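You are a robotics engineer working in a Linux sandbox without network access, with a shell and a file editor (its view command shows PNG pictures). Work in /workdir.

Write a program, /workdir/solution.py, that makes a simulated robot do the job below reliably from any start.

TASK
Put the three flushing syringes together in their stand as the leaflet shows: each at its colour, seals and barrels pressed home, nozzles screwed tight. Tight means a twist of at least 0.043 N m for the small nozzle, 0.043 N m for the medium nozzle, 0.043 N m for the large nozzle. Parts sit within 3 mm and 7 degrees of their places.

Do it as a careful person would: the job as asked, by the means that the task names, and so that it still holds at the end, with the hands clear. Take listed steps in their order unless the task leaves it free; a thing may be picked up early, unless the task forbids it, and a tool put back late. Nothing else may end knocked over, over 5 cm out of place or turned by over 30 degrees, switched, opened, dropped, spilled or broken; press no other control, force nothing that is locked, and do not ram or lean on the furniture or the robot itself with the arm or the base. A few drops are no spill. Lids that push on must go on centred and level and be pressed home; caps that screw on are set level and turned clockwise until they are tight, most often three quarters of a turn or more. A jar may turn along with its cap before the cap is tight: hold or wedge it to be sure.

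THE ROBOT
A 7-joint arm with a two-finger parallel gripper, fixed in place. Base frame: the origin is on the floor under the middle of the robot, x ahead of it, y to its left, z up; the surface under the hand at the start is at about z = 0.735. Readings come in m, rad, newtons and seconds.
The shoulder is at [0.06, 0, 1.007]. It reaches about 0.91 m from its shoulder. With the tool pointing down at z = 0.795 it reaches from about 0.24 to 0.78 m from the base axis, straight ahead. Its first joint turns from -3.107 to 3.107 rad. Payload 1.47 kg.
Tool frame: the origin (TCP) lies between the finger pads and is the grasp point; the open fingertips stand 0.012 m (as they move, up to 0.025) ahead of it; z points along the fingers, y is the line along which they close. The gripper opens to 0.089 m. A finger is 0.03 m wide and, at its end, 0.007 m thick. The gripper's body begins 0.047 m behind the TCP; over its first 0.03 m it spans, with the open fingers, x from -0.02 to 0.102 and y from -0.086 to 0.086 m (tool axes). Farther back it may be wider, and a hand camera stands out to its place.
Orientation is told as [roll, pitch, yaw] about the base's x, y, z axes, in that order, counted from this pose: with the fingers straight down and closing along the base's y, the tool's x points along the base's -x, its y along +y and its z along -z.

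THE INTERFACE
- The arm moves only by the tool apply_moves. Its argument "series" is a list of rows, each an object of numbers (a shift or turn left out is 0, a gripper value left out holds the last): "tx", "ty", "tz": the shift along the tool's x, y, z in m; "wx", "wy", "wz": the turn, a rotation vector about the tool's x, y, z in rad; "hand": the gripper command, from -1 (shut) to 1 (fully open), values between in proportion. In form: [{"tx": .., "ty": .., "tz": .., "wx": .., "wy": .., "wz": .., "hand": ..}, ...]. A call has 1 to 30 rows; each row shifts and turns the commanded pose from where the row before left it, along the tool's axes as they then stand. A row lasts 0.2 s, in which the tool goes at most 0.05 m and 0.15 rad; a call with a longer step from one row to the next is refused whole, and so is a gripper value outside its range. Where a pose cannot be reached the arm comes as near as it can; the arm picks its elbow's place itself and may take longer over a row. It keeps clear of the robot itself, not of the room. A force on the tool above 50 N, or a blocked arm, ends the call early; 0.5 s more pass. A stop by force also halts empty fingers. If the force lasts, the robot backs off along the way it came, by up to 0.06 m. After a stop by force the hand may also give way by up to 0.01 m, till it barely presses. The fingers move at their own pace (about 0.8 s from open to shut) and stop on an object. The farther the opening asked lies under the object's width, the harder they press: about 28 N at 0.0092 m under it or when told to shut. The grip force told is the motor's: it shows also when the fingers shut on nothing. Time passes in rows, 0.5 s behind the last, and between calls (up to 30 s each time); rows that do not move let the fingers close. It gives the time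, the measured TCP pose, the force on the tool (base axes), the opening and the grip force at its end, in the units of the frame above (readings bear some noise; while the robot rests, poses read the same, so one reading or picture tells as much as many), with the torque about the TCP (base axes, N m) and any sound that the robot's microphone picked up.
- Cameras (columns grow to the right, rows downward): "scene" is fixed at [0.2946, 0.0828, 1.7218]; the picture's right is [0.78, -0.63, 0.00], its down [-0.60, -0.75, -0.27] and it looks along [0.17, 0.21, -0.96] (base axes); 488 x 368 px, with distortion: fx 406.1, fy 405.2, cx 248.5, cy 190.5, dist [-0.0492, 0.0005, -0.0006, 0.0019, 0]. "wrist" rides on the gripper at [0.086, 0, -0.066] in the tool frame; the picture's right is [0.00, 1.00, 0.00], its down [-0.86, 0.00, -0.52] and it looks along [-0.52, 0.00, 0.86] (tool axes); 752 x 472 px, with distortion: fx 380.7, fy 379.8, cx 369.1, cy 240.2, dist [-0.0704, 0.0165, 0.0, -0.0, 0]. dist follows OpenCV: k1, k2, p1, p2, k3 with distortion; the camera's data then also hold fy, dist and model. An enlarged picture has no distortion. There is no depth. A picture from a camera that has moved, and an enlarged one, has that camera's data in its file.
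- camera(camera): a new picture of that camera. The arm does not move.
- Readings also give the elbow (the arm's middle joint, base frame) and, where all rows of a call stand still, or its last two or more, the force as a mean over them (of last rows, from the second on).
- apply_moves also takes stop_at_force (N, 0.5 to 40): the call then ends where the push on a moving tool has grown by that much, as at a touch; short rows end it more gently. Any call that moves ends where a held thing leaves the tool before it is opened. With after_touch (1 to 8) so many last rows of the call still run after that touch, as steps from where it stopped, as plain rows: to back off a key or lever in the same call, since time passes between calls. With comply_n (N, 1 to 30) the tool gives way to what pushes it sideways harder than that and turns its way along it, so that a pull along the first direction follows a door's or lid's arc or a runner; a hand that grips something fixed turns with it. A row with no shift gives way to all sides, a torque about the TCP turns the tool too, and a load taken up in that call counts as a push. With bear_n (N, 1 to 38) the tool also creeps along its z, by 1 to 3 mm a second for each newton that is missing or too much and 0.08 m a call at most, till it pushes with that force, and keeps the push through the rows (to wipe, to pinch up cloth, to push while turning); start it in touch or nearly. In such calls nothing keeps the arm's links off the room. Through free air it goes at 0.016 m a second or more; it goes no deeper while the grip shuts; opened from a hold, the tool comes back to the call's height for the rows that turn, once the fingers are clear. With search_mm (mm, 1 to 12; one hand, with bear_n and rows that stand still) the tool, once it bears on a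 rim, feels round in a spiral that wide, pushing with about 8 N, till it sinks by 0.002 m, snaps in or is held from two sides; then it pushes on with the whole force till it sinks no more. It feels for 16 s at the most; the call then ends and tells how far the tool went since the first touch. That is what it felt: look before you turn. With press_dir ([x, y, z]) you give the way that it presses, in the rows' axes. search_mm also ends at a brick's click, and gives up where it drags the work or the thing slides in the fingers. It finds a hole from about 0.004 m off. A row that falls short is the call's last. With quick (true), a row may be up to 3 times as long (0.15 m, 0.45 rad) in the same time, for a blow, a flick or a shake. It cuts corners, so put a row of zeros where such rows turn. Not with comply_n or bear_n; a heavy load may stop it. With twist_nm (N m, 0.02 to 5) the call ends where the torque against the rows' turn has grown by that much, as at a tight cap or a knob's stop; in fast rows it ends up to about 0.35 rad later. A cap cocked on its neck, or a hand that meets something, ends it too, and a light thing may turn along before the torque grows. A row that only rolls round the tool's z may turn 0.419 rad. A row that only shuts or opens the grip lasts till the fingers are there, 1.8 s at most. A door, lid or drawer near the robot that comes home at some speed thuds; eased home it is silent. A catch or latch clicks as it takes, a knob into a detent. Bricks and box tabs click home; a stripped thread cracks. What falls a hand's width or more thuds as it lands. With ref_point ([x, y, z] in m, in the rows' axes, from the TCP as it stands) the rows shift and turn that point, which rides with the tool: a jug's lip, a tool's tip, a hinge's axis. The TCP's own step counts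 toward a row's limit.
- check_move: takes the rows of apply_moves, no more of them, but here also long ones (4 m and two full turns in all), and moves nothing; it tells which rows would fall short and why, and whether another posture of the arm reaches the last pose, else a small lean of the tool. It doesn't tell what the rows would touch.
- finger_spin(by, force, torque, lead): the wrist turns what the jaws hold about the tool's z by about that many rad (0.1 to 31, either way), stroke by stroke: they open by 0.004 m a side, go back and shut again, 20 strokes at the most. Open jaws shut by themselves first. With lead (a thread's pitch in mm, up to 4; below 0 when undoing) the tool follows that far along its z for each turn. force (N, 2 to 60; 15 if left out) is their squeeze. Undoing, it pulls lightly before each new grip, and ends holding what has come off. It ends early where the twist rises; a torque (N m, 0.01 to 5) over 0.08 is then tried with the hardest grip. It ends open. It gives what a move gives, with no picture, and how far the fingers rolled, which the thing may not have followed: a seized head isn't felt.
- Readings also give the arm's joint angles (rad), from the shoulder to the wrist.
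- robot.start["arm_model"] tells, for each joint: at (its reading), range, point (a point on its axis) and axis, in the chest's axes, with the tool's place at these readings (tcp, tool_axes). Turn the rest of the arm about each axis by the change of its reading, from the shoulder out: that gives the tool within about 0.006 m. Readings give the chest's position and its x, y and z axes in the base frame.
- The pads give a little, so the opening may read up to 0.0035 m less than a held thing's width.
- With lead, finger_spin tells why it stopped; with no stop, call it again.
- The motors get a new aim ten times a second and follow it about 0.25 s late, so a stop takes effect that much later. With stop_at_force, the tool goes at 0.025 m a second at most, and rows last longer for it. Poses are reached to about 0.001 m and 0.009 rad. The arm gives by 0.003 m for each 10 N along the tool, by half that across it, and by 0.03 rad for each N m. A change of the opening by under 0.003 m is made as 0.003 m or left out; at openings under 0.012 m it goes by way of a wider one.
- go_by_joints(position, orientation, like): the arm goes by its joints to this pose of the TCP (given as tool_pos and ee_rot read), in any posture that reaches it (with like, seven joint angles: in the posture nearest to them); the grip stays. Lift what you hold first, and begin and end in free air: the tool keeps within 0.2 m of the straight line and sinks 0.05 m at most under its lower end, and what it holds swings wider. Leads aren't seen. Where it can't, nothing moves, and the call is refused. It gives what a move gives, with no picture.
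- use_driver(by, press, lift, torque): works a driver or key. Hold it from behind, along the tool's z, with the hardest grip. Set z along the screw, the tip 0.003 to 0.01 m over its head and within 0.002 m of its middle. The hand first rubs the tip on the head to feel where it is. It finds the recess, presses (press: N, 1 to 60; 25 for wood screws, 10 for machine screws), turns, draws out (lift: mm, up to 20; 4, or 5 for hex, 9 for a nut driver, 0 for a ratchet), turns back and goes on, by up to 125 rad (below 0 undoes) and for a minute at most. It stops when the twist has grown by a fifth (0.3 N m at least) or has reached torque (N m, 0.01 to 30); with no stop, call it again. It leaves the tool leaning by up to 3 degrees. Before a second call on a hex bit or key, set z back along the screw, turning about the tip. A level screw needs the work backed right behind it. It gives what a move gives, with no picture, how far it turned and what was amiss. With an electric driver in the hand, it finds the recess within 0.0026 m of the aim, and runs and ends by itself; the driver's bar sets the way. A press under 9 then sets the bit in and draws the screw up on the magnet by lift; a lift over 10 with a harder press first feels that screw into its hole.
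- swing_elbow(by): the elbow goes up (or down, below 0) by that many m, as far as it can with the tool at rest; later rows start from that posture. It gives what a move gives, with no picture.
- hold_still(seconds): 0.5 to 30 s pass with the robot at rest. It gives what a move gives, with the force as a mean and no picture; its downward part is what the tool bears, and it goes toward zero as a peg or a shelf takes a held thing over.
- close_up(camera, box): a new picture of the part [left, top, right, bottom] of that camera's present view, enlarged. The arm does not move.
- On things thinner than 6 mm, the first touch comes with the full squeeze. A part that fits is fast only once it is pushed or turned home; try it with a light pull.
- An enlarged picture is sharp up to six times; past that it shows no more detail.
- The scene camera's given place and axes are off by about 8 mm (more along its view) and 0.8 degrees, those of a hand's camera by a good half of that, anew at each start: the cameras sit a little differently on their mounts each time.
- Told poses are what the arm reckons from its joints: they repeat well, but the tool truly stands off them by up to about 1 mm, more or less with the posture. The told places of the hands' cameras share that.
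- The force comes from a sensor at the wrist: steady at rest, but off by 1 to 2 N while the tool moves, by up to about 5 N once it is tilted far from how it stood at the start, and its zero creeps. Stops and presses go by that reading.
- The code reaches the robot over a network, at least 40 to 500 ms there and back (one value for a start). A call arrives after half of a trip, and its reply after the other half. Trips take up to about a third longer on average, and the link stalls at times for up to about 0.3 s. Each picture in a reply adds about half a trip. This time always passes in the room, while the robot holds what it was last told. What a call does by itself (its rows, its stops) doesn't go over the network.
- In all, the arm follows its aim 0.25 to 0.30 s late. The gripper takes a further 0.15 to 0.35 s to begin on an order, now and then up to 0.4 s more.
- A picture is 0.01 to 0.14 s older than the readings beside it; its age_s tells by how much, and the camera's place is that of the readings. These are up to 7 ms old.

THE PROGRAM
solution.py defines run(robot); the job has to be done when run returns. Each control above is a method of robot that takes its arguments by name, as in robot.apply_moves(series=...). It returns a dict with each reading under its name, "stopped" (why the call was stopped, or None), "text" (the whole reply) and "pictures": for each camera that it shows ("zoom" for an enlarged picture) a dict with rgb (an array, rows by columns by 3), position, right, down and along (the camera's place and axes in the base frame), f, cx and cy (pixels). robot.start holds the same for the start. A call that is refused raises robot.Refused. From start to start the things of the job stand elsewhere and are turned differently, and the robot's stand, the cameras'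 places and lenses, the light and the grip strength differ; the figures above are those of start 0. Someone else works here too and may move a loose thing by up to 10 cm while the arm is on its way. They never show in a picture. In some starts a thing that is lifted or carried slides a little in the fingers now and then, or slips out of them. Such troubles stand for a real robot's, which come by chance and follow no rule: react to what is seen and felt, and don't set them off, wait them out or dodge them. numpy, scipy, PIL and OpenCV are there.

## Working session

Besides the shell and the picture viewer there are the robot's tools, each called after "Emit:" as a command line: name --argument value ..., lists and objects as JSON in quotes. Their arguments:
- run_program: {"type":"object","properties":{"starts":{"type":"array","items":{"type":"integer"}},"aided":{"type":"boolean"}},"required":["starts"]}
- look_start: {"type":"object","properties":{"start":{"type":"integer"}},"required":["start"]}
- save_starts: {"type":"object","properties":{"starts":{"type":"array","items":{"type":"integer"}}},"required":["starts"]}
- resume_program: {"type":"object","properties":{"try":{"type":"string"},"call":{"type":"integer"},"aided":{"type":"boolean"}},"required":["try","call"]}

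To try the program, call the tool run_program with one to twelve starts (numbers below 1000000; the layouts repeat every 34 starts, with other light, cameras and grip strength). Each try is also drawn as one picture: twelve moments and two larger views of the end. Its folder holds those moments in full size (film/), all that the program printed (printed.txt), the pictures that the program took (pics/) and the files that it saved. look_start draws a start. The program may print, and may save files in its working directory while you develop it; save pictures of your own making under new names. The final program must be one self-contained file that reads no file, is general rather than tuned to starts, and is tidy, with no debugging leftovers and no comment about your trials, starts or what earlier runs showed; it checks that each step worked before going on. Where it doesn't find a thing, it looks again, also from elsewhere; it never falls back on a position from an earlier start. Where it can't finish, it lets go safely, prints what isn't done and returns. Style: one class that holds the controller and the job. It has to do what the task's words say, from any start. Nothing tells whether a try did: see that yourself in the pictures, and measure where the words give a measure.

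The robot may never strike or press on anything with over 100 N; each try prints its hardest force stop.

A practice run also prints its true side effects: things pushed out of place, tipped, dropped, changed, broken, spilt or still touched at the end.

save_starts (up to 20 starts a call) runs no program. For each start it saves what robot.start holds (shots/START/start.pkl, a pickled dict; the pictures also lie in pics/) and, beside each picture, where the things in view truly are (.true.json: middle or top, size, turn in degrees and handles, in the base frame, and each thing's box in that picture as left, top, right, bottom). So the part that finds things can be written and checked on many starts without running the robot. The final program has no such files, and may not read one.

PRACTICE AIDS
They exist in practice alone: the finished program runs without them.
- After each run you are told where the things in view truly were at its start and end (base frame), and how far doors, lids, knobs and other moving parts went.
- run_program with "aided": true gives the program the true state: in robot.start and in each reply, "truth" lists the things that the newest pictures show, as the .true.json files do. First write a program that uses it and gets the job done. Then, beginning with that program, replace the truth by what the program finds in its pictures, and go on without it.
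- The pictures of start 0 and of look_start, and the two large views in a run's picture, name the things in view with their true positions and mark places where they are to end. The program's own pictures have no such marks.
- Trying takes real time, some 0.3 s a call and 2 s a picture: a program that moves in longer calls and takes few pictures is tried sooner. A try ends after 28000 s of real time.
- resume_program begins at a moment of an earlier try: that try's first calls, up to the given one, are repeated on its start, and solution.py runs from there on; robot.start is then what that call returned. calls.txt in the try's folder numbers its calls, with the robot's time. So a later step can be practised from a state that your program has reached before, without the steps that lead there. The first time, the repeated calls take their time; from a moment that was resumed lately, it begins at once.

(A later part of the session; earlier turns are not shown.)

```bash
cd /workdir; sed -n 480,930p dev/core.py
```

```text
            if colour in HUES:
                off = abs((hue - HUES[colour] + 180) % 360 - 180)
                masks = [(off < most) & (saturation > least) & (value > 0.1) for most, least in ((28, 0.28), (20, 0.4))]
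            else:
                masks = [(value < most * np.percentile(value, 60)) & (saturation < 0.45) for most in (0.55, 0.42)]
            view.cache['masks', colour] = [mask.astype(np.uint8) for mask in masks]
        return view.cache['masks', colour]

    @staticmethod
    def edge_mask(view):
        light = np.log(cv2.GaussianBlur(view.rgb.astype(np.float32), (0, 0), 1.2).mean(axis=2) + 20)
        return cv2.dilate((np.hypot(*np.gradient(light)) > 0.02).astype(np.uint8), np.ones((3, 3), np.uint8))

    def hidden(self, view):
        """The mask of what a view does not show well: its border and the fingers."""
        if 'hidden' not in view.cache:
            mask = np.ones(view.rgb.shape[:2], np.uint8)
            mask[4:-4, 4:-4] = 0
            if view.gap is not None:
                tip = self.fingertip(view.gap) + MM
                for side in (-1, 1):
                    for thickness, front in ((0.009, tip), (0.014, tip - 0.017), (0.022, tip - 0.039)):
                        corners = np.array([(x, side * (view.gap / 2 + y), z) for x in (-0.0165, 0.0165)
                                            for y in (-0.5 * MM, thickness) for z in (front, -0.045)])
                        self.fill_hull(mask, self.project(view, view.tool + corners @ view.tool_axes.T))
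            view.cache['hidden'] = mask
        return view.cache['hidden']

    @staticmethod
    def fill_hull(mask, pixels):
        cv2.fillConvexPoly(mask, cv2.convexHull(np.round(pixels * 16).astype(np.int32)), 1, cv2.LINE_8, 4)

    @staticmethod
    def sample(mask, pixels):
        rows = np.clip(np.round(pixels[..., 1]).astype(int), 0, mask.shape[0] - 1)
        columns = np.clip(np.round(pixels[..., 0]).astype(int), 0, mask.shape[1] - 1)
        return mask[rows, columns] > 0

    def find_edges(self, view, colour, pixels, normals, reach):
        """Along each normal, the place within reach where the colour ends, and how sharp that edge is."""
        steps = np.arange(-np.ceil(reach) - 1, np.ceil(reach) + 1.1, 0.5)
        line = pixels[:, None] + steps[:, None] * normals[:, None]
        values = map_coordinates(self.tone(view, colour), [line[..., 1], line[..., 0]], order=1, mode='nearest')
        drop = values[:, :-2] - values[:, 2:]
        if colour == 'clear':
            drop = 1.5 * abs(drop)
        best = drop[:, 1:-1].argmax(axis=1) + 1
        before, peak, after = (drop[np.arange(len(best)), best + k] for k in (-1, 0, 1))
        offset = steps[best + 1] + 0.25 * np.clip((before - after) / (before + after - 2 * peak - 1e-9), -1, 1)
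        return pixels + offset[:, None] * normals, peak * ((peak >= before) & (peak >= after))

    def normals(self, view, points, tangents, outward):
        """Picture normals of a contour through the points, turned to the side that 'outward' points to."""
        pixels = self.project(view, points)
        along = unit(self.project(view, points + 1e-5 * tangents) - pixels + 1e-12)
        normals = along[:, ::-1] * [1, -1]
        side = np.sign(((self.project(view, points + 1e-5 * outward) - pixels) * normals).sum(axis=1))
        return pixels, normals * side[:, None]

    def blobs(self, view, colour):
        """The pixels of each patch of a colour."""
        for mask in self.colour_masks(view, colour)[colour in HUES:]:
            count, labels, stats, _ = cv2.connectedComponentsWithStats(mask & (1 - self.hidden(view)))
            for label in range(1, count):
                left, top, width, height, area = stats[label]
                if area >= 25:
                    yield np.argwhere(labels[top:top + height, left:left + width] == label)[:, ::-1] + [left, top]

    # ------------------------------------------------------------------ turned shapes

    def silhouette(self, view, profile, pose):
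        """The mask of a turned shape, and points of its outline (from its base) with their pixels and normals."""
        to_camera = view.place - pose.base
        height = to_camera @ pose.axis
        front = unit(to_camera - height * pose.axis + 1e-9)
        side, distance = np.cross(pose.axis, front), to_camera @ front

        def spokes(angles):
            return np.outer(np.cos(angles), front) + np.outer(np.sin(angles), side)

        ring = spokes(np.linspace(0, 2 * np.pi, 48, endpoint=False))
        points = [z * pose.axis + r * ring for z, r in profile]
        tangents, outward = [np.cross(pose.axis, ring)] * len(profile), [ring] * len(profile)
        mask = np.zeros(view.rgb.shape[:2], np.uint8)
        for i, ((z0, r0), (z1, r1)) in enumerate(zip(profile, profile[1:])):
            if z1 > z0:
                self.fill_hull(mask, self.project(view, pose.base + np.vstack(points[i:i + 2])))
                cosine = (r0 + (r1 - r0) / (z1 - z0) * (height - z0)) / distance
                shares = np.arange(z0 + 0.75 * MM, z1 - 0.5 * MM, 1.5 * MM)[:, None] - z0
                for spoke in spokes(np.arccos(cosine) * np.array([-1, 1])) if abs(cosine) < 1 else ():
                    slope = pose.axis + (r1 - r0) / (z1 - z0) * spoke
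                    points.append(z0 * pose.axis + r0 * spoke + shares * slope)
                    tangents.append(np.tile(slope, (len(shares), 1)))
                    outward.append(np.tile(spoke, (len(shares), 1)))
        points = np.vstack(points)
        pixels, normals = self.normals(view, pose.base + points, np.vstack(tangents), np.vstack(outward))
        on_rim = ~self.sample(mask, pixels + 1.6 * normals)
        return mask, points[on_rim], pixels[on_rim], normals[on_rim]

    def fit_shape(self, views, profile, colour, pose, freedom, reaches, pivot=0.0, cover=0):
        """Moves a turned shape until its outline lies on the edges that the views show.

        freedom: rows of (shift, turn about the point at height 'pivot'), each as large as it is likely to be.
        Returns the pose and the share of the visible outline that lies on an edge.
        """
        freedom = np.array(freedom, float)
        start, amounts = pose, np.zeros(len(freedom))

        def posed(values):
            change = values @ freedom
            rotation = turn(change[3:])
            axis = rotation @ start.axis
            return Pose(start.base + change[:3] + pivot * (start.axis - axis), axis), rotation

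        for reach in reaches:
            pose, rotation = posed(amounts)
            found, total = [], 0
            for view in views:
                hidden, scale = self.hidden(view) | cover, self.scale(view, pose.base + pivot * pose.axis)
                _, points, pixels, normals = self.silhouette(view, profile, pose)
                shown = ~self.sample(hidden, pixels) & ~self.sample(hidden, pixels + 2 * normals)
                edges, sharpness = self.find_edges(view, colour, pixels, normals, max(reach * scale, 1.5))
                slack, used = 0.4 + 0.05 * MM * scale, shown & (sharpness > 3)
                found.append((view, points[used] @ rotation, edges[used], normals[used] / slack,
                              np.full(used.sum(), max(1, 0.2 * reach * scale / slack))))
                total += shown.sum()
            widths = np.concatenate([entry[4] for entry in found])
            if len(widths) < 12:
                return pose, 0.0

            def misses(values):
                moved, turned = posed(values)
                return np.concatenate([((self.project(view, moved.base + points @ turned.T) - edges) * normals).sum(1)
                                       for view, points, edges, normals, _ in found])

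            def costs(values):
                miss = misses(values) / widths
                return np.r_[np.sign(miss) * np.sqrt(np.log1p(miss * miss)) * widths * 0.5, values]

            amounts = least_squares(costs, amounts, max_nfev=15).x
        return posed(amounts)[0], float((abs(misses(amounts)) < 2).sum() / total)

    # ------------------------------------------------------------------ the stand

    @staticmethod
    def on_stand(stand, flat):
        """Points of the stand's top, given along and across it, in the base frame."""
        flat = np.asarray(flat)
        return (at_height(stand, STAND_TOP) + flat[..., :1] * heading(stand[2])
                + flat[..., 1:] * heading(stand[2] + np.pi / 2))

    def socket(self, size):
        return at_height(self.on_stand(self.stand, [(SIZES.index(size) - 1) * SOCKET_PITCH, SOCKET_Y]), SOCKET_FLOOR)

    @staticmethod
    def stand_contours():
        """Points on the edges of the stand's white top, each with the direction away from the white."""
        def rectangle(middle, half, spacing):
            for axis in (0, 1):
                span = half[1 - axis] - spacing / 2
                for sign in (-1, 1):
                    for along in np.linspace(-span, span, int(2 * span / spacing) + 1):
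                        normal = sign * np.eye(2)[axis]
                        yield middle + normal * half + along * np.eye(2)[1 - axis], normal

        contour = list(rectangle(np.zeros(2), STAND_HALF, 10 * MM))
        for i, size in enumerate(SIZES):
            x, radius = (i - 1) * SOCKET_PITCH, PARTS['plunger', size].profile[1, 1] + 0.5 * MM
            contour += [(point, -normal) for point, normal in rectangle(np.array([x, BAR_Y]), BAR_HALF, 2.5 * MM)]
            for angle in np.linspace(0, 2 * np.pi, 32, endpoint=False):
                contour.append(([x, SOCKET_Y] + radius * heading(angle)[:2], -heading(angle)[:2]))
        return np.array([point for point, _ in contour]), np.array([normal for _, normal in contour])

    def cover(self, view, stand=None):
        """The mask of what the held part, and with a stand's pose given the parts in the stand, hide in a view."""
        mask = np.zeros(view.rgb.shape[:2], np.uint8)
        if self.held:
            mask |= self.silhouette(view, self.held.body, self.held_pose(view))[0]
        for i, size in enumerate(SIZES if stand is not None else ()):
            floor = at_height(self.on_stand(stand, [(i - 1) * SOCKET_PITCH, SOCKET_Y]), SOCKET_FLOOR)
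            for part in self.placed[size]:
                mask |= self.silhouette(view, part.body, Pose(floor + UP * part.home, UP))[0]
        return cv2.dilate(mask, np.ones((7, 7), np.uint8))

    def stand_edges(self, view, stand, reach):
        """The stand's contour points that show on an edge, those edges, their normals, and how many are in view."""
        flat, away = self.stand_contours()
        points = self.on_stand(stand, flat)
        outward = self.on_stand(stand, flat + away) - points
        pixels, normals = self.normals(view, points, np.cross(UP, outward), outward)
        over_side = (abs(flat) > STAND_HALF - MM).any(axis=1) & (((view.place - points) * outward).sum(axis=1) > 0)
        shown = ~self.sample(self.hidden(view) | self.cover(view, stand), pixels) & ~over_side
        edges, sharpness = self.find_edges(view, 'white', pixels, normals,
                                           max(reach * self.scale(view, points.mean(axis=0)), 1.5))
        used = shown & (sharpness > 3)
        return flat[used], edges[used], normals[used], shown.sum()

    def fit_stand(self, view, stand, reaches=(3 * MM, 1.5 * MM, MM), free_camera=False):
        """Refines the stand's place and turn in one view; also gives the share of its contour that lies on edges."""
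        values, eye = np.array([*stand, 0.0]), view
        for reach in reaches:
            flat, edges, normals, shown = self.stand_edges(eye, values[:3], reach)
            if len(flat) < 20:
                return values[:3], 0.0

            def misses(trial):
                seen = view._replace(place=view.place + UP * trial[3] * free_camera)
                return ((self.project(seen, self.on_stand(trial, flat)) - edges) * normals).sum(axis=1)

            values = least_squares(misses, values, loss='cauchy', f_scale=0.5 + 300 * reach, max_nfev=15,
                                   x_scale=[MM, MM, 0.01, MM]).x
            eye = view._replace(place=view.place + UP * values[3] * free_camera)
        return values[:3], float((abs(misses(values)) < 1.0).sum() / max(shown, 120 if free_camera else 35))

    def find_stand(self, view, free_camera=False):
        """The stand's place and turn, found from any of its coloured bars, or None."""
        best, best_share = None, 0.5
        for i, size in enumerate(SIZES):
            for pixels in self.blobs(view, COLOURS[size]):
                points = self.on_level(view, pixels, STAND_TOP)[:, :2]
                spread, directions = np.linalg.eigh(np.cov(points.T))
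                width, length = np.sqrt(12 * np.maximum(spread, 0))
                if not (32 * MM < length < 48 * MM and 4 * MM < width < 11 * MM):
                    continue
                for angle in np.arctan2(*directions[::-1, 1]) + np.array([0, np.pi]):
                    offset = self.on_stand([0, 0, angle], [(i - 1) * SOCKET_PITCH, BAR_Y])[:2]
                    stand, share = self.fit_stand(view, [*(points.mean(axis=0) - offset), angle],
                                                  (5 * MM, 4 * MM, 2 * MM, MM), free_camera)
                    if share > best_share:
                        best, best_share = stand, share
        return best

    def fit_mount(self, views, stands):
        """The camera mount and the stand pose that explain all views; also each view's share of matching edges."""
        found = []
        for view, stand in zip(views, stands):
            eye = view
            for reach in (6 * MM, 3 * MM, 1.5 * MM, MM):
                flat, edges, normals, _ = self.stand_edges(eye, stand, reach)

                def misses(mount):
                    seen = self.project(self.remount(view, self.mount + mount), self.on_stand(stand, flat))
                    return np.r_[((seen - edges) * normals).sum(axis=1), mount / 0.01]

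                change = least_squares(misses, np.zeros(6), loss='soft_l1', f_scale=0.5, x_scale=MM).x
                eye = self.remount(view, self.mount + change)
            found.append((flat, edges, normals))

        def all_misses(values):
            return [((self.project(self.remount(view, values[:6]), self.on_stand(values[6:], flat)) - edges)
                     * normals).sum(axis=1) for view, (flat, edges, normals) in zip(views, found)]

        values = np.r_[self.mount, np.mean([stand[:2] for stand in stands], axis=0), stands[-1][2]]
        for loss in ('soft_l1', 'cauchy'):
            values = least_squares(lambda trial: np.concatenate(all_misses(trial) + [trial[:6] / 0.01]), values,
                                   loss=loss, f_scale=0.7, x_scale=MM).x
        return values[:6], values[6:], [np.mean(abs(miss) < 1.2) for miss in all_misses(values)]

    def lookouts(self, near):
        """Goes from one place with a wide view of the bench to the next, the nearest first, and gives the views."""
        places = [at_height(SHOULDER + radius * heading(angle), 1.03)
                  for radius in (0.36, 0.54) for angle in np.arange(-0.45, 2.0, 0.4)]
        for place in sorted(places, key=lambda place: apart(place + 0.1 * heading(self.azimuth(place)), near)):
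            self.travel(place, self.azimuth(place) + USUAL_YAW, opening=None if self.held else FULL_OPENING)
            yield self.look()

    def search_stand(self, near):
        for view in self.lookouts(near):
            stand = self.find_stand(view, free_camera=True)
            if stand is not None:
                return stand
        raise Setback('the stand is nowhere to be seen')

    def track_stand(self, view):
        """Measures the stand's pose anew, with a search if need be; tells whether it stood where it was thought to."""
        stand, share = self.fit_stand(view, self.stand)
        stand = stand if share > 0.45 else self.find_stand(view)
        steady = stand is not None and apart(stand, self.stand) < 5 * MM and abs(wrap(stand[2] - self.stand[2])) < 0.05
        self.stand = self.search_stand(self.stand) if stand is None else stand
        return steady

    def calibrate(self):
        """Finds the stand, and from several views of it how the hand camera really sits on its mount."""
        stand = self.find_stand(self.make_view(self.robot.start['pictures']['wrist']), free_camera=True)
        if stand is None:
            stand = self.find_stand(self.make_view(self.robot.start['pictures']['scene'], False), free_camera=True)
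        self.unfold(self.azimuth(self.tool if stand is None else stand))
        for _ in range(4):
            stand = self.search_stand(self.tool) if stand is None else stand
            views, stands, biases = [], [], []
            for offset, z, side in ((-0.6, 0.97, 0.05), (-2.2, 0.97, -0.05), (-3.7, 0.96, 0), (-2, 0.92, 0.04),
                                    (-0.6, 0.915, -0.03)):
                yaw = self.azimuth(stand) + offset
                self.travel(at_height(stand, z) - 0.02 * heading(yaw) + side * heading(yaw + np.pi / 2), yaw)
                self.pause()
                view = self.look()
                found = self.find_stand(view, free_camera=True)
                biases.append(view.tool - self.reading['tool_pos'])
                if found is not None:
                    views.append(view)
                    stands.append(found)
            if len(views) >= 4:
                mount, stand, shares = self.fit_mount(views, stands)
                if min(shares) > 0.7:
                    self.aim = self.aim + np.mean(biases, axis=0) - self.bias
                    self.mount, self.stand, self.bias = mount, stand, np.mean(biases, axis=0)
                    return
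            stand = stands[-1] if stands else None
        raise Setback('the views of the stand do not agree')

    # ------------------------------------------------------------------ finding parts

    def loose_parts(self):
        return [part for part in PARTS.values()
                if part is not self.held and not any(part is other for other in self.placed[part.size])]

    def across_stand(self, points):
        """How far points lie along and across the stand from its middle."""
        return ((points - at_height(self.stand, 0)) @ turn(UP * self.stand[2]))[..., :2]

    def ground(self, point):
        """The height of what a thing at a point rests on."""
        return STAND_TOP if (abs(self.across_stand(point)) < STAND_HALF).all() else TRAY

    def is_bar(self, view, pixels):
        """Whether a patch is one of the stand's coloured bars."""
        flat = self.across_stand(self.on_level(view, pixels, STAND_TOP))
        flat[:, 0] -= SOCKET_PITCH * np.clip(np.round(flat[:, 0] / SOCKET_PITCH), -1, 1)
        return (abs(flat - [0, BAR_Y]) < BAR_HALF + 2 * MM).all(axis=1).mean() > 0.9

    def is_seated(self, part, pose):
        """Whether a part in a pose rests on what takes it."""
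        play = 0.025 if part.kind == 'barrel' else 2.5 * MM
        return (pose.axis[2] > UPRIGHT and apart(pose.base, self.socket(part.size)) < 3 * MM
                and part.home - 3 * MM < pose.base[2] - SOCKET_FLOOR < part.seat + play)

    def coloured(self, view, part, pose):
        """The mask of what shows of a part in its colour."""
        mask = self.silhouette(view, part.profile, pose)[0] & (1 - self.hidden(view))
        return mask & (1 - self.silhouette(view, part.body[2:], pose)[0]) if part.kind == 'barrel' else mask

    def rate(self, view, part, pose, freedom):
        """Fits a part to a view from a first guess; gives a score, which is 1 at best, and the pose."""
        pose, share = self.fit_shape([view], part.profile, part.colour, pose, freedom, (5 * MM, 2.5 * MM, 1.2 * MM),
                                     part.middle)
        _, _, pixels, normals = self.silhouette(view, part.profile, pose)
        (maybe, surely), inside = self.colour_masks(view, part.colour), self.coloured(view, part, pose)
        shown = ~self.sample(self.hidden(view), pixels)
        if shown.mean() < 0.6 or not inside.any():
            return 0.0, pose
        spill = self.sample(surely, (pixels + (1.5 + 1.5 * MM * self.scale(view, pose.base)) * normals)[shown]).mean()
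        return 0.6 * ((maybe & inside).sum() / inside.sum() - spill) + 0.4 * share, pose

    def lay_over(self, view, part, pixels, axis):
        """Lays a part with a given axis over a patch of its colour; gives their overlap and the pose."""
        lift = part.middle if axis[2] else 0.9 * part.profile[:, 1].max()
        centre = pixels.mean(axis=0)
        level = self.ground(self.on_level(view, centre, STAND_TOP + lift)[0]) + lift
        pose = Pose(self.on_level(view, centre, level)[0] - part.middle * axis, axis)
        for _ in range(2):
            shape = self.coloured(view, part, pose)
            moments = cv2.moments(shape)
            if apart(pose.base, SHOULDER) > 0.88 or not 0.4 * moments['m00'] < len(pixels) < 2.2 * moments['m00']:
                return 0.0, pose
            middle = np.array([moments['m10'], moments['m01']]) / moments['m00']
            seen, drawn = self.on_level(view, [centre, middle], level)
            pose = Pose(pose.base + seen - drawn, axis)
        common = self.sample(shape, pixels).sum()
        return common / (len(pixels) + moments['m00'] - common), pose

    @staticmethod
    def anyhow(pose, rise):
        """The freedom of a part that may lie or lean in any way."""
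        across = unit(np.cross(pose.axis, [0.001, 0, 1]))
        return 3 * np.array(SIDEWAYS + shifts(UP * rise) + turns(0.06 * across, 0.1 * np.cross(across, pose.axis)))

    def matches(self, view, part, pixels, fallen):
        """Scores and poses of a part that would explain a patch of its colour: standing, and if asked also lying."""
        overlap, pose = self.lay_over(view, part, pixels, UP)
        if overlap:
            yield self.rate(view, part, pose, 3 * np.array(SIDEWAYS))
        points = self.on_level(view, pixels, TRAY + 0.01)[:, :2]
        if fallen and self.in_work_area(points.mean(axis=0), 0.13) and not self.is_bar(view, pixels):
            longest = np.linalg.eigh(np.cov(points.T))[1][:, 1]
            guesses = [self.lay_over(view, part, pixels, heading(np.arctan2(*longest[::-1]) + angle))
                       for angle in np.arange(8) * np.pi / 4]
            for overlap, pose in sorted(guesses, key=FIRST)[-2:]:
                if overlap > 0.3:
                    score, pose = self.rate(view, part, pose, self.anyhow(pose, MM))
                    yield score - 0.05, pose

    def is_expected(self, part, pose):
        """Whether a pose agrees with the best sighting of a part so far."""
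        return any(apart(seen.base, pose.base) < 0.015 and seen.axis @ pose.axis > 0.9
                   for _, seen in self.sightings[part.name][:1])

    def spot(self, view, fallen=False):
        """Notes the loose parts that a view shows, if asked also those that fell, and gives their poses by name."""
        found, seen = [], {}
        for colour in (*HUES, 'black'):
            parts = [part for part in self.loose_parts() if part.colour == colour]
            for pixels in self.blobs(view, colour) if parts else ():
                options = [(score + 0.1 * self.is_expected(part, pose), pose, part)
                           for part in parts for score, pose in self.matches(view, part, pixels, fallen)]
                found += sorted(options, key=FIRST)[-1:]
        for part in self.loose_parts() if fallen else ():
            if len(self.placed[part.size]) == KINDS.index(part.kind):
                seated = Pose(self.socket(part.size) + UP * part.seat, UP)
                found.append((*self.rate(view, part, seated, 0.2 * np.array(SIDEWAYS + shifts(UP * 0.02))), part))
        for score, pose, part in sorted(found, key=FIRST, reverse=True):
            if score > 0.6 and part.name not in seen:
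                seen[part.name], earlier = pose, self.sightings[part.name]
                score = max(score, earlier[0][0]) if self.is_expected(part, pose) else score
                others = [entry for entry in earlier if apart(entry[1].base, pose.base) > 0.015]
                self.sightings[part.name] = sorted(others + [(score, pose)], key=FIRST, reverse=True)
        return seen

    def survey(self, fallen=False):
        """Looks over the bench beside the stand, for the parts and for plain ground to set a part down on."""
        grid = np.mgrid[-0.3:0.9:4 * MM, -0.5:0.9:4 * MM].reshape(2, -1).T
        grid, plain = np.c_[grid, np.full(len(grid), TRAY)], False
        for offset in (0.1, -0.4, 0.6):
            place = at_height(SHOULDER + 0.48 * heading(self.azimuth(self.stand) + offset), OVERVIEW)
            self.travel(place, self.azimuth(place) + USUAL_YAW, opening=FULL_OPENING)
            view = self.look()
            if fallen and offset == 0.1:
                self.track_stand(view)
            self.spot(view, fallen)
            plain |= ~self.sample(self.hidden(view) | self.edge_mask(view), self.project(view, grid))
        if self.work_area is None:
            places = [entries[0][1].base for entries in self.sightings.values() if entries] + [self.stand]
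            self.work_area = ConvexHull([(place + MM * heading(angle))[:2] for place in places for angle in range(6)])
        self.plain = grid[:, :2], plain & self.in_work_area(grid[:, :2], 0.035)

    def in_work_area(self, points, margin):
        """Whether level points lie, up to a margin, among the places where the stand and the parts first stood."""
        return (points @ self.work_area.equations[:, :2].T + self.work_area.equations[:, 2]).max(axis=-1) < margin

    def viewing_height(self, part, pose, place):
        """The least height over a part at which the hand can roll freely."""
        points = self.obstacles(part)
        distances = np.linalg.norm((points - place)[:, :2], axis=1)
        return max(self.surface(part, pose)[:, 2].max() + 0.05, points[distances < 0.08, 2].max(initial=0) + 0.04,
                   points[distances < 0.17, 2].max(initial=0) - 0.025)

    def inspect(self, part, pose, offset):
        """The pose of a part that stands or lies about as given, as seen from two sides; None if it isn't there."""
        middle, guesses = pose.base + part.middle * pose.axis, []
        for yaw in self.azimuth(middle) + offset - np.array([0, 1.7]):
            self.travel(at_height(middle - 0.03 * heading(yaw), OVERVIEW), yaw, opening=FULL_OPENING)
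            self.pause()
```

```bash
cd /workdir; sed -n 930,1380p dev/core.py
```

```text
            self.pause()
            view = self.look()
            seen = self.spot(view, fallen=True).get(part.name, pose)
            if apart(seen.base + part.middle * seen.axis, middle) < 0.04:
                pose = seen
            reach = part.height if part.kind == 'barrel' else part.height / 2
            guesses.append((self.look_closely(view, [pose.base + part.middle * pose.axis], reach + 0.025), pose))
        return self.fit_fallen(part, guesses)

    def fit_fallen(self, part, guesses):
        """The pose that fits several views best, from a guess for each view; None if none fits."""
        views, fits = [view for view, _ in guesses], []
        for (view, guess), rise in product(guesses, (-8 * MM, 0, 8 * MM)):
            ray = view.place - guess.base - part.middle * guess.axis
            start = Pose(guess.base + ray * rise / ray[2], guess.axis)
            fits.append(self.fit_shape(views, part.profile, part.colour, start, self.anyhow(guess, 2 * MM),
                                       (5 * MM, 3 * MM, 1.5 * MM, MM), part.middle))
        pose, share = max(fits, key=SECOND)
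        if pose.axis[2] > UPRIGHT:
            return Pose(pose.base + part.middle * (pose.axis - UP), UP) if share > 0.4 else None
        if part.kind == 'barrel':
            return self.trace_barrel(views, part, pose) if share > 0.25 else None
        return pose if share > 0.4 else None

    def trace_barrel(self, views, part, flange):
        """The pose of a lying barrel whose flange is known, from the faint edges of its clear body, or None."""
        def sharpness(pose):
            edges = [self.find_edges(view, 'clear', *self.silhouette(view, part.body[2:], pose)[2:], 1) for view in views]
            return np.mean([np.minimum(strength, 8).mean() for _, strength in edges])

        middle, direction = flange.base + part.middle * flange.axis, np.arctan2(flange.axis[1], flange.axis[0])
        axes = [unit(heading(direction + way + angle) + UP * rise) for way, angle, rise
                in product((0, np.pi), np.arange(-0.21, 0.22, 0.035), np.arange(-0.26, 0.3, 0.07))]
        best, pose = max(((sharpness(pose), pose) for pose in (Pose(middle - part.middle * axis, axis) for axis in axes)),
                         key=FIRST)
        return pose if best > 2 else None

    def shows_hole(self, views, part, pose):
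        """Whether the face that a standing seal turns up is the one with the hole."""
        ring, ratios = np.array([heading(angle) for angle in np.arange(24) * np.pi / 12]), []
        for view in views:
            light = cv2.GaussianBlur(view.rgb.astype(np.float32), (0, 0), 2).mean(axis=2)
            inner, outer = (np.median(map_coordinates(
                light, self.project(view, pose.base + UP * part.height + radius * ring).T[::-1], order=1))
                for radius in (1.5 * MM, part.width / 2 - 3.5 * MM))
            ratios.append(inner / (outer + 1e-6))
        return np.mean(ratios) < 0.65

    def measure(self, part, pose, trusted):
        """The exact pose of a part that stands about as given, from close by; None if it doesn't stand there."""
        hold, yaw = self.plan_grasp(part, pose)
        place, lean = self.tool_pose(hold, pose, yaw)
        other_yaw = yaw + (-1.3 if yaw - self.azimuth(place) > -3 else 1.3)
        self.travel(at_height(place, self.safe_height()), other_yaw, lean, part.width + 0.02)
        view = self.look()
        seen = pose if trusted else self.spot(view).get(part.name, pose)
        if apart(seen.base, pose.base) > 0.012:
            return None
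        self.go(at_height(place, self.viewing_height(part, seen, place)), other_yaw, lean)
        views = []
        for view_yaw in (other_yaw, yaw):
            self.move(self.aim, view_yaw, swivel=0.3)
            self.pause()
            views.append(self.look_at(self.foresee(view), part, seen))
        pose, share = self.fit_shape(views, part.profile, part.colour, seen, SIDEWAYS + shifts(UP * 5 * MM),
                                     (4 * MM, 2 * MM, MM, 0.6 * MM))
        if share < 0.4:
            return None
        if part.kind == 'seal' and self.shows_hole(views, part, pose):
            return Pose(pose.base + UP * part.height, -UP)
        return pose

    def locate(self, part, fallen):
        """Finds a part and measures its pose; it is taken to stand unless it fell or doesn't show up that way."""
        near, lookouts, tried = self.aim, None, []
        for _ in range(40):
            fresh = [entry for entry in self.sightings[part.name]
                     if sum(apart(entry[1].base, place) < 0.015 for place in tried) < 3]
            if not fresh:
                lookouts, fallen = lookouts or self.lookouts(near), True
                view = next(lookouts, None)
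                if view is None:
                    break
                self.spot(view, fallen)
                continue
            guess = fresh[0][1]
            near, fallen = guess.base, fallen or guess.axis[2] < UPRIGHT or len(tried) > 1
            pose = self.inspect(part, guess, USUAL_YAW - 1.6 * (len(tried) % 3)) if fallen else guess
            if pose is not None and pose.axis[2] > UPRIGHT and not self.is_seated(part, pose):
                pose = self.measure(part, pose, trusted=fallen)
            if pose is not None:
                self.sightings[part.name] = [(1.0, pose)]
                return pose
            self.sightings[part.name] = [entry for entry in self.sightings[part.name] if entry is not fresh[0]]
            tried.append(near)
        raise Setback(f'the {part.name} is nowhere to be seen')

    # ------------------------------------------------------------------ taking and setting down

    def held_pose(self, view):
        return Pose(view.tool + view.tool_axes @ self.hold.base, view.tool_axes @ self.hold.axis)

    @staticmethod
    def in_hand(view, pose):
        """A pose in the tool's axes, centred between the pads."""
        return Pose((pose.base - view.tool) @ view.tool_axes * [1, 0, 1], unit(pose.axis @ view.tool_axes * [1, 0, 1]))

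    def grip(self, part, pose, width, place):
        """Lowers the open hand to a place, closes it on a part that is so wide there, and lifts the part a little."""
        if not self.move(place, step=5 * MM, stop_at_force=4):
            tips = [(0, side * (self.gap / 2 + 4 * MM), self.fingertip(self.gap)) for side in (-1, 1)]
            self.bumps.append(self.tool + tips @ self.orientation(self.yaw, self.lean).T)
            self.move(self.aim + UP * 2 * MM)
            place = self.aim if np.linalg.norm(self.aim - place) < 7 * MM else place
        miss = place - self.look().tool
        if np.linalg.norm(miss) > 5 * MM:
            self.resync()
            raise Setback(f'the hand did not get to the {part.name}')
        if np.linalg.norm(miss) > 0.7 * MM:
            self.move(self.aim + miss)
        self.set_opening(0)
        if abs(self.gap - width) > 4 * MM:
            raise Setback(f'the fingers did not close on the {part.name}')
        self.held, self.hold, self.hold_gap = part, self.in_hand(self.look(), pose), self.gap
        self.sightings[part.name], self.bumps = [], []
        self.move(self.aim + UP * 0.015)

    def take(self, part, pose):
        """Picks up a standing part."""
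        hold, yaw = self.plan_grasp(part, pose)
        place, lean = self.tool_pose(hold, pose, yaw)
        if abs(yaw - self.yaw) > 0.3:
            self.travel(at_height(place, pose.base[2] + part.height + 0.05), yaw, lean)
        self.go(at_height(place, pose.base[2] + part.height + 0.034), yaw, lean)
        self.grip(part, pose, part.width, place)

    def let_go(self):
        self.held = None
        self.move(self.aim + UP * 0.5 * MM)
        self.set_opening(self.hold_gap + 0.017)

    def plan_side_grasp(self, part, pose, obstacles, scooping):
        """The best grip on a fallen part; a scooping one comes from the robot's side, with the camera raised."""
        azimuth, plans = self.azimuth(pose.base), [Plan(np.inf, None, None, None, None, None)]
        floor = max(self.surface(part, pose)[:, 2].min(), BENCH)
        toward_top = np.arctan2(pose.axis[1], pose.axis[0]) - azimuth
        offsets = (toward_top + np.array([0] if scooping else [0, np.pi])) % -TURN
        heights = part.height * np.array([0.72, 0.56, 0.4]) if part.height > 0.05 else [6.5 * MM]
        for offset, tilt, (rank, height) in product(YAWS if abs(pose.axis[2]) > UPRIGHT else offsets,
                                                    [-SCOOP] if scooping else TILTS, enumerate(heights)):
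            yaw, width = azimuth + offset, 2 * np.interp(height, *part.body.T)
            point, lean = pose.base + height * pose.axis, self.tilted(yaw, tilt)
            if not tilt:
                lean = self.reaching(point + UP * 0.035, yaw, lean)
            axes = self.orientation(yaw, lean)
            place = point - axes @ [0.01 * np.sin(tilt), 0, 0.017 + 0.004 * abs(np.sin(tilt))]
            place[2] = max(place[2], floor + 2.5 * MM + abs(axes[2]) @ [0.015, width / 2 + 0.01, self.fingertip(width)])
            if abs(offset + np.pi) < (0.75 if scooping else 2.8) and self.in_reach(place + UP * 0.015, yaw, lean):
                cost = self.crowding(obstacles, place, axes, width + 0.013) + 0.3 * rank
                if scooping:
                    cost += abs(offset + np.pi) + 20 * max(0, 0.5 - apart(point, SHOULDER))
                else:
                    cost += 4 * abs(tilt) - 0.1 * np.cos(offset)
                plans.append(Plan(cost, place, yaw, lean, tilt, width))
        return min(plans, key=FIRST)

    def plan_set_down(self, tilt):
        """The place, yaw and lean at which the held part touches plain, free ground, with the hand tilted as given."""
        part, obstacles, (grid, plain) = self.held, self.obstacles(), self.plain
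        things, rough, plans = cKDTree(obstacles[:, :2]), cKDTree(grid[~plain]), []
        for spot, offset in product(grid[plain][::23], YAWS[::2]):
            yaw = self.azimuth(spot) + offset
            lean = self.tilted(yaw, tilt)
            axes = self.orientation(yaw, lean)
            base, axis = axes @ self.hold.base, axes @ self.hold.axis
            line = base + np.outer(np.linspace(0, part.height, 7), axis)
            radii = np.interp(np.linspace(0, part.height, 7), *part.body.T)
            place = at_height(spot - line[3, :2], TRAY - (line[:, 2] - radii * np.hypot(*axis[:2])).min())
            if self.in_reach(place + UP * 0.02, yaw, lean):
                cost = (20 * np.clip(1 - (things.query((place + line)[:, :2])[0] - radii) / 0.025, 0, 1).max()
                        + 10 * np.clip(1 - (rough.query((place + line)[:, :2])[0] - radii) / 0.02, 0, 1).mean()
                        + 10 * abs(apart(spot, SHOULDER) - 0.54)
                        + (1 - np.cos(offset) if axis[2] > 0.5 else
                           abs(wrap(np.arctan2(-axis[1], -axis[0]) - self.azimuth(spot)))))
                plans.append((cost, place, yaw, lean, Pose(place + base, axis)))
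        best = [(np.inf,)]
        for cost, place, yaw, lean, pose in sorted(plans, key=FIRST)[:300]:
            cost += self.crowding(obstacles, place, self.orientation(yaw, lean), self.hold_gap + 0.017)
            if pose.axis[2] < 0.5:
                cost += min(self.plan_side_grasp(part, pose, obstacles, scooping=True).cost, 30)
            best.append((cost, place, yaw, lean))
        cost, *plan = min(best, key=FIRST)
        if not plan:
            raise Setback(f'there is no room to set the {part.name} down')
        return plan

    def set_down(self, tilt):
        """Sets the held part down on free ground, with the camera's side of the hand lowered by an angle."""
        part = self.held
        place, yaw, lean = self.plan_set_down(tilt)
        self.travel(place + UP * 0.04, yaw, lean)
        if not self.feel_down(0.025, step=5 * MM, force=4):
            self.feel_down(0.03)
        pose = self.held_pose(self.look())
        self.let_go()
        self.sightings[part.name] = [(1.0, pose if pose.axis[2] < 0.5 else Pose(at_height(pose.base, TRAY), UP))]
        self.move(self.aim + UP * 0.03, step=0.01)

    def make_room(self, part, pose, cost):
        """Sets aside the standing part that hinders the grip on a fallen one most; tells whether there was one."""
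        standing = [other for other in self.loose_parts()
                    if other is not part and any(seen.axis[2] > UPRIGHT for _, seen in self.sightings[other.name][:1])]
        least, other = min(((self.plan_side_grasp(part, pose, self.obstacles(part, other), scooping=False).cost, other)
                            for other in standing), key=FIRST, default=(cost, None))
        if least > cost - 1:
            return False
        pose = self.locate(other, fallen=True)
        if pose.axis[2] > UPRIGHT:
            self.take(other, pose)
            self.set_down(self.uprighting_tilt())
        return True

    def turn_up(self, part, pose):
        """Turns a fallen part a quarter turn toward upright, or lays it where the hand has the room for that."""
        obstacles = self.obstacles(part)
        plan = self.plan_side_grasp(part, pose, obstacles, scooping=True)
        scooping = plan.cost < 4 and pose.axis[2] < 0.5
        if not scooping:
            plan = self.plan_side_grasp(part, pose, obstacles, scooping=False)
            if plan.cost > BLOCKED and self.make_room(part, pose, plan.cost):
                return
        if plan.place is None:
            raise Setback(f'the {part.name} is out of reach')
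        self.travel(at_height(plan.place, self.safe_height() - 0.02), plan.yaw, plan.lean, plan.width + 0.013)
        self.grip(part, pose, plan.width, plan.place)
        tilt, most = self.uprighting_tilt(), 0.8 if part.height > 0.05 else 0.47
        self.set_down(min(tilt, most) if scooping or abs(tilt) < most else plan.tilt)

    def uprighting_tilt(self):
        """The angle by which the camera's side of the hand has to go down for the held part to be upright."""
        return wrap(np.arctan2(-self.hold.axis[0], -self.hold.axis[2]) - 1) + 1

    # ------------------------------------------------------------------ putting together

    def check_hold(self, view):
        """Measures whether the part has slid or turned in the fingers, and takes note of it."""
        part, pose, (x, y, _) = self.held, self.held_pose(view), view.tool_axes.T
        close, pivot, fits = self.look_at(view, part, pose), part.grip - 0.017, []
        freedom = shifts(pose.axis * 5 * MM, y * 0.7 * MM, x * 0.1 * MM) + turns(y * 0.03)
        for tilt in (0,) if part.kind == 'seal' else (0, -0.06, 0.06):
            axis = turn(y * tilt) @ pose.axis
            guess = Pose(pose.base + pivot * (pose.axis - axis), axis)
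            fitted, share = self.fit_shape([close], part.profile, part.colour, guess, freedom,
                                           (6 * MM, 3 * MM, 1.5 * MM, 0.7 * MM), pivot)
            fits.append((share - abs(tilt), fitted))
        share, fitted = max(fits, key=FIRST)
        if share > 0.4 and np.linalg.norm(fitted.base - pose.base) > 1.5 * MM:
            self.hold = self.in_hand(view, fitted)

    def find_target(self, view, part):
        """Where the axis of the part's socket, or of the syringe in it, stands."""
        target = self.socket(part.size)
        if part.kind != 'plunger':
            below = PARTS['barrel' if part.kind == 'nozzle' else 'plunger', part.size]
            pose, share = self.fit_shape([view], below.profile[2 if below.kind == 'plunger' else 0:], below.colour,
                                         self.home_pose(below), SIDEWAYS, (2 * MM, MM, 0.7 * MM), cover=self.cover(view))
            if share > 0.4 and apart(pose.base, target) < 3 * MM:
                target = at_height((pose.base + target) / 2, SOCKET_FLOOR)
        return target

    def seat(self, part):
        """Carries the held part to its syringe and lowers it until it rests there; gives its pose then."""
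        for nudge in ((0, 0), (0, 0), (1.5, 0), (-1.5, 0), (0, 1.5), (0, -1.5), (3, 0), (-3, 0)):
            floor = self.socket(part.size)
            _, yaw = self.choose_yaw(part, self.hold, Pose(floor + UP * part.seat, UP),
                                     part.mouth - part.seat + 0.02, self.obstacles(part))
            if yaw is None:
                raise Setback(f'the socket for the {part.name} is out of reach')
            above, lean = self.tool_pose(self.hold, Pose(floor + UP * (part.mouth + 0.02), UP), yaw)
            if apart(above, self.aim) > 0.01:
                self.travel(at_height(above, max(above[2], self.safe_height())), yaw, lean)
                if not self.track_stand(self.look()):
                    continue
            self.go(above, yaw, lean)
            self.pause()
            view = self.look()
            if not self.track_stand(view):
                continue
            self.check_hold(view)
            target = self.find_target(view, part) + turn(UP * yaw) @ [*nudge, 0] * MM
            place, lean = self.tool_pose(self.hold, Pose(target + UP * (part.mouth + 3 * MM), UP), yaw)
            self.go(place, yaw, lean)
            self.steer(target, self.hold.base, 0.5 * MM)
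            way = part.mouth - part.seat + 9 * MM
            touched = self.feel_down(min(0.016, way), force=7 if part.kind == 'barrel' else 3.5)
            touched = touched or self.feel_down(self.aim[2] - place[2] + way, 4 * MM, 4.5)
            pose = Pose(at_height(target, self.held_pose(self.look()).base[2]), UP)
            if touched and self.is_seated(part, Pose(at_height(floor, pose.base[2]), UP)):
                return pose
            self.move(at_height(self.aim, above[2]), step=0.02)
            if not touched and any(nudge):
                break
        raise Setback(f'the {part.name} does not go into its place')

    def press_home(self, part, pose):
        """Presses on the top of a seated part with the shut fingertips until it snaps in."""
        top = at_height(self.socket(part.size), pose.base[2] + part.height)
        tip = UP * self.fingertip(0)
        self.go(top + tip + UP * 0.012, lean=LEVEL)
        self.set_opening(0)
        self.go(top + tip + UP * 0.004, lean=LEVEL)
        self.steer(top, tip, 1.2 * MM)
        zero = self.load
        if not self.feel_down(0.012):
            raise Setback(f'the {part.name} is not where it was put')
        rest = self.aim
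        self.push(46, zero, pose.base[2] - SOCKET_FLOOR - part.home + 5 * MM)
        self.move(rest + UP * 0.003, step=0.01)
        if not self.snapped:
            raise Setback(f'the {part.name} does not snap in')

    def screw_on(self, part):
        """Turns a seated nozzle down stroke by stroke, pushing so that the socket's floor keeps the syringe still."""
        centre = self.socket(part.size) + UP * (part.home + 0.031)
        first, stops = self.azimuth(centre) + USUAL_YAW, 0
        self.go(at_height(centre, max(centre[2], self.aim[2])), lean=LEVEL, opening=part.width + 0.014)
        for _ in range(7):
            self.go(centre, lean=LEVEL)
            self.move(self.aim, first, swivel=0.4)
            self.steer(centre, np.zeros(3), 0.7 * MM)
            self.set_opening(0)
            if abs(self.gap - part.width + MM) > 3 * MM:
                raise Setback(f'the {part.name} is not where it was put')
            zero, rest = self.load, self.aim
            while self.yaw > first - STROKE + 0.4 and stops < 3:
                self.push(4 if self.turned < 1 else 16 if self.turned < THREAD + 3 else 21, zero)
                before, angle = self.yaw, min(self.yaw - first + STROKE, 0.8 if stops else STROKE)
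                if stops:
                    free = self.move(self.aim, before - angle, swivel=0.04, twist_nm=TIGHT)
                else:
                    free = self.move(self.aim - UP * THREAD_PITCH * angle / TURN, before - angle,
                                     swivel=0.25 if self.turned < 9 else 0.17, twist_nm=TIGHT)
                self.turned += before - self.yaw
                stops = 0 if free else stops + 1
                if not free:
                    self.move(at_height(rest, self.aim[2]), lean=LEVEL)
            self.move(at_height(rest, self.tool[2]))
            self.set_opening(part.width + 0.014)
            if stops >= 3 and self.turned > THREAD - 1:
                return
            stops = min(stops, 1)
        raise Setback(f'the {part.name} does not get tight')

    # ------------------------------------------------------------------ the job

    def advance(self, part, fallen):
        """Finds a part and brings it as far as it can go from there; tells whether it is then fast in its place."""
        if abs(self.reading['joint angles'][2]) > 1.0:
            self.retreat()
            self.unfold(self.azimuth(self.stand))
        pose = self.locate(part, fallen)
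        if pose.axis[2] < UPRIGHT:
            self.turn_up(part, pose)
            return False
        if not self.is_seated(part, pose):
            self.take(part, pose)
            self.snapped, self.turned = False, 0.0
            pose = self.seat(part)
            self.let_go()
            self.sightings[part.name] = [(1.0, pose)]
        if part.kind == 'nozzle':
            self.screw_on(part)
        elif part.kind != 'plunger' and not self.snapped:
            self.press_home(part, pose)
        self.sightings[part.name] = []
        self.placed[part.size].append(part)
        self.rise()
        return True

    def free_hand(self):
        """Empties the hand after a setback and takes it up, clear of everything."""
        self.pause()
        if np.linalg.norm(self.tool - self.aim) > 8 * MM:
            self.resync()
        if self.held:
            self.set_down(self.uprighting_tilt() if -self.hold.axis[2] > 0.6 else 0)
        else:
            self.set_opening(self.gap + 0.014)
            self.move(self.aim + UP * 0.005)
        self.rise()

    def mount_part(self, part):
        """Gets a part fast in its place, starting anew from what is seen after a setback; tells whether it worked."""
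        self.snapped, self.turned = False, 0.0
        doubtful, reasons = self.upset, Counter()
        for attempt in range(14):
            try:
                if self.upset:
                    self.free_hand()
                    self.spot(self.look(), fallen=True)
                    self.retreat()
                    self.unfold(self.azimuth(self.stand))
                    self.survey(fallen=True)
                    self.upset = False
                if self.advance(part, fallen=doubtful or attempt > 0):
                    return True
            except self.troubles as trouble:
                print(f'Setback: {trouble}.')
                self.upset = True
                reasons[str(trouble)] += 1
                if reasons[str(trouble)] == 3:
                    break
        return False

    def restore_plunger(self, size):
        """Sees whether a plunger, with its seal if that is on, still stands in its socket, and puts it back if not."""
        plunger, *rest = self.placed[size]
        self.placed[size], self.sightings[plunger.name] = [], [(1.0, self.home_pose(plunger))]
        if self.mount_part(plunger):
            self.placed[size] += rest

    def withdraw(self):
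        """Takes the hand away, empty."""
        for _ in range(4):
            try:
                if self.upset or self.held:
                    self.free_hand()
                self.retreat()
                return
            except self.troubles as trouble:
                print(f'Setback: {trouble}.')
                self.upset = True

    def run(self):
        try:
            self.calibrate()
            self.survey()
        except self.troubles as trouble:
            print(f'Cannot begin: {trouble}.')
        else:
            for kind, size in product(KINDS, SIZES * 2):
                due = len(self.placed[size]) == KINDS.index(kind)
                if due and not self.mount_part(PARTS[kind, size]) and kind in ('seal', 'barrel'):
                    self.restore_plunger(size)
        self.withdraw()
        left = [part.name for part in PARTS.values() if len(self.placed[part.size]) <= KINDS.index(part.kind)]
        print(f'Not put in place: {", ".join(left)}.' if left else 'All three syringes are put together.')


def run(robot):
    SyringeJob(robot).run()
```

```bash
cd /workdir; cat dev/x5.py dev/x6.py dev/x7.py dev/ed.py dev/rec.sh dev/summ.sh; ls runs | tail -20
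```

```text
def main(s):
    s.calibrate(); s.survey()
    rng = np.random.default_rng(int(s.stand[0] * 1e5) + 1); size = SIZES[rng.integers(3)]
    s.drops = {f'{size} {k}': [int(rng.integers(4, 12))] for k in KINDS}
    for k in [k for k in KINDS for _ in "12"]: s.mount_part(PARTS[k, size])
    s.withdraw()

def main(s):
    s.calibrate()
    d = heading(s.stand[2]); d = d if d[1] > 0 else -d
    yaw = s.azimuth(s.stand) - 0.5
    p = at_height(s.stand, 0.772) - d * 0.155
    s.travel(at_height(p, 0.9), yaw, opening=0); s.go(p)
    for f in (3, 8, 15):
        s.move(s.aim + d * 0.025, step=2 * MM, stop_at_force=f); s.look(); print(f, np.round(s.tool - p, 4), s.reading['ft_force'], tr(s, 'syringe stand'))
    s.move(s.aim - d * 0.01); s.rise(); s.look(); print(tr(s, 'syringe stand'))

def main(s):
    s.calibrate(); s.survey()
    rng = np.random.default_rng(int(s.stand[0] * 1e5) + 1); sizes = rng.permutation(SIZES)
    seat = s.seat
    def perturbed(part):
        if rng.random() < 0.7:
            dz, a = rng.uniform(2, 8) * MM, np.radians(rng.uniform(-4, 4)); piv = 0.017 * UP; R = turn([0, a, 0])
            s.hold = Pose(piv + R @ (s.hold.base - piv) - UP * dz, R @ s.hold.axis); log('INJECTED slide %.1f %.1f' % (dz * 1000, np.degrees(a)))
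        if rng.random() < 0.5:
            d = rng.uniform(0.03, 0.1) * heading(rng.uniform(0, TURN)); d[2] = rng.uniform(-0.3, 0.3); s.stand = s.stand + d; log('INJECTED stand', d * 1000)
        return seat(part)
    s.seat = perturbed
    for k in KINDS:
        for size in sizes[:2]: s.mount_part(PARTS[k, size])
    s.withdraw()
"""tiny edit helper: from ed import *; rep(...); save()"""
P = '/workdir/dev/core.py'
S = [open(P).read()]
def rep(a, b, n=1):
    assert S[0].count(a) == n, (S[0].count(a), a)
    S[0] = S[0].replace(a, b)
def fn(name, new):
    """replaces a whole method (with its decorator)"""
    import re
    m = re.search(r'(    @\w+\n)?    def %s\(.*?\n(?=\n    (@|def |# ---)|\n\ndef )' % name, S[0], re.S)
    S[0] = S[0][:m.start()] + new.lstrip('\n') + S[0][m.end():]
def save():
    compile(S[0], 'core', 'exec'); open(P, 'w').write(S[0])
#!/bin/bash
# recovery-related lines of a trace: rec.sh run [from] [count]
grep -E 'INJECT|MOVED|ROOM|SETBACK|inspected|MISSED|set down|hold .*lean [1-9][0-9]|SLID|located.*, (1?[0-9]{2})\) dz|Error|END|screwed' /workdir/runs/$1/trace.txt | sed 's/array//g; s/clock:.*ft_force/F/; s/[()]//g; s/\.,/,/g; s/  */ /g' | tail -n +${2:-1} | head -${3:-60} | cut -c1-${4:-165}
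#!/bin/bash
# short summary of runs: summ.sh prefix
for d in /workdir/runs/$1*; do echo "--- $(basename $d)"; python3 - "$d/trace.txt" <<'PY'
import sys, re
L = open(sys.argv[1]).read().replace('array', '').split('\n'); tag = ''
dz = []; q3 = []; seated = []
for l in L:
    if l.startswith('=='):
        tag = l.split('[')[0]; m = re.findall(r'-?\d+\.\d*', l.split('[')[-1]); q3 += [float(m[2])] if len(m) == 7 else []
    m = re.search(r'dz (\S+)', l); dz += [m.group(1)] if m else []
    m = re.search(r'seated (\S+)', l); seated += ['%.1f' % float(m.group(1))] if m else []
    m = re.search(r'truth-belief \(\(\[(.*?)\]\), (\d+)', l)
    if m:
        v = [float(x) for x in m.group(1).split(',')]
        if max(abs(v[0]), abs(v[1])) > 2.2 or abs(v[2]) > 1.6 or int(m.group(2)) > 2: print(tag, l[:150])
    if re.search('SETBACK|Error|Setback|END|thud|crack', l): print(tag, l[:200])
print('dz', ' '.join(dz), '| seated', ' '.join(seated), '| q3', min(q3), max(q3))
PY
done
026_start34
026_start35
026_start36
026_start37
026_start38
026_start39
026_start6
027_start1
028_start41
028_start42
028_start43
028_start44
029_start45
029_start46
029_start47
029_start48
029_start49
029_start5
029_start50
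029_start51
```

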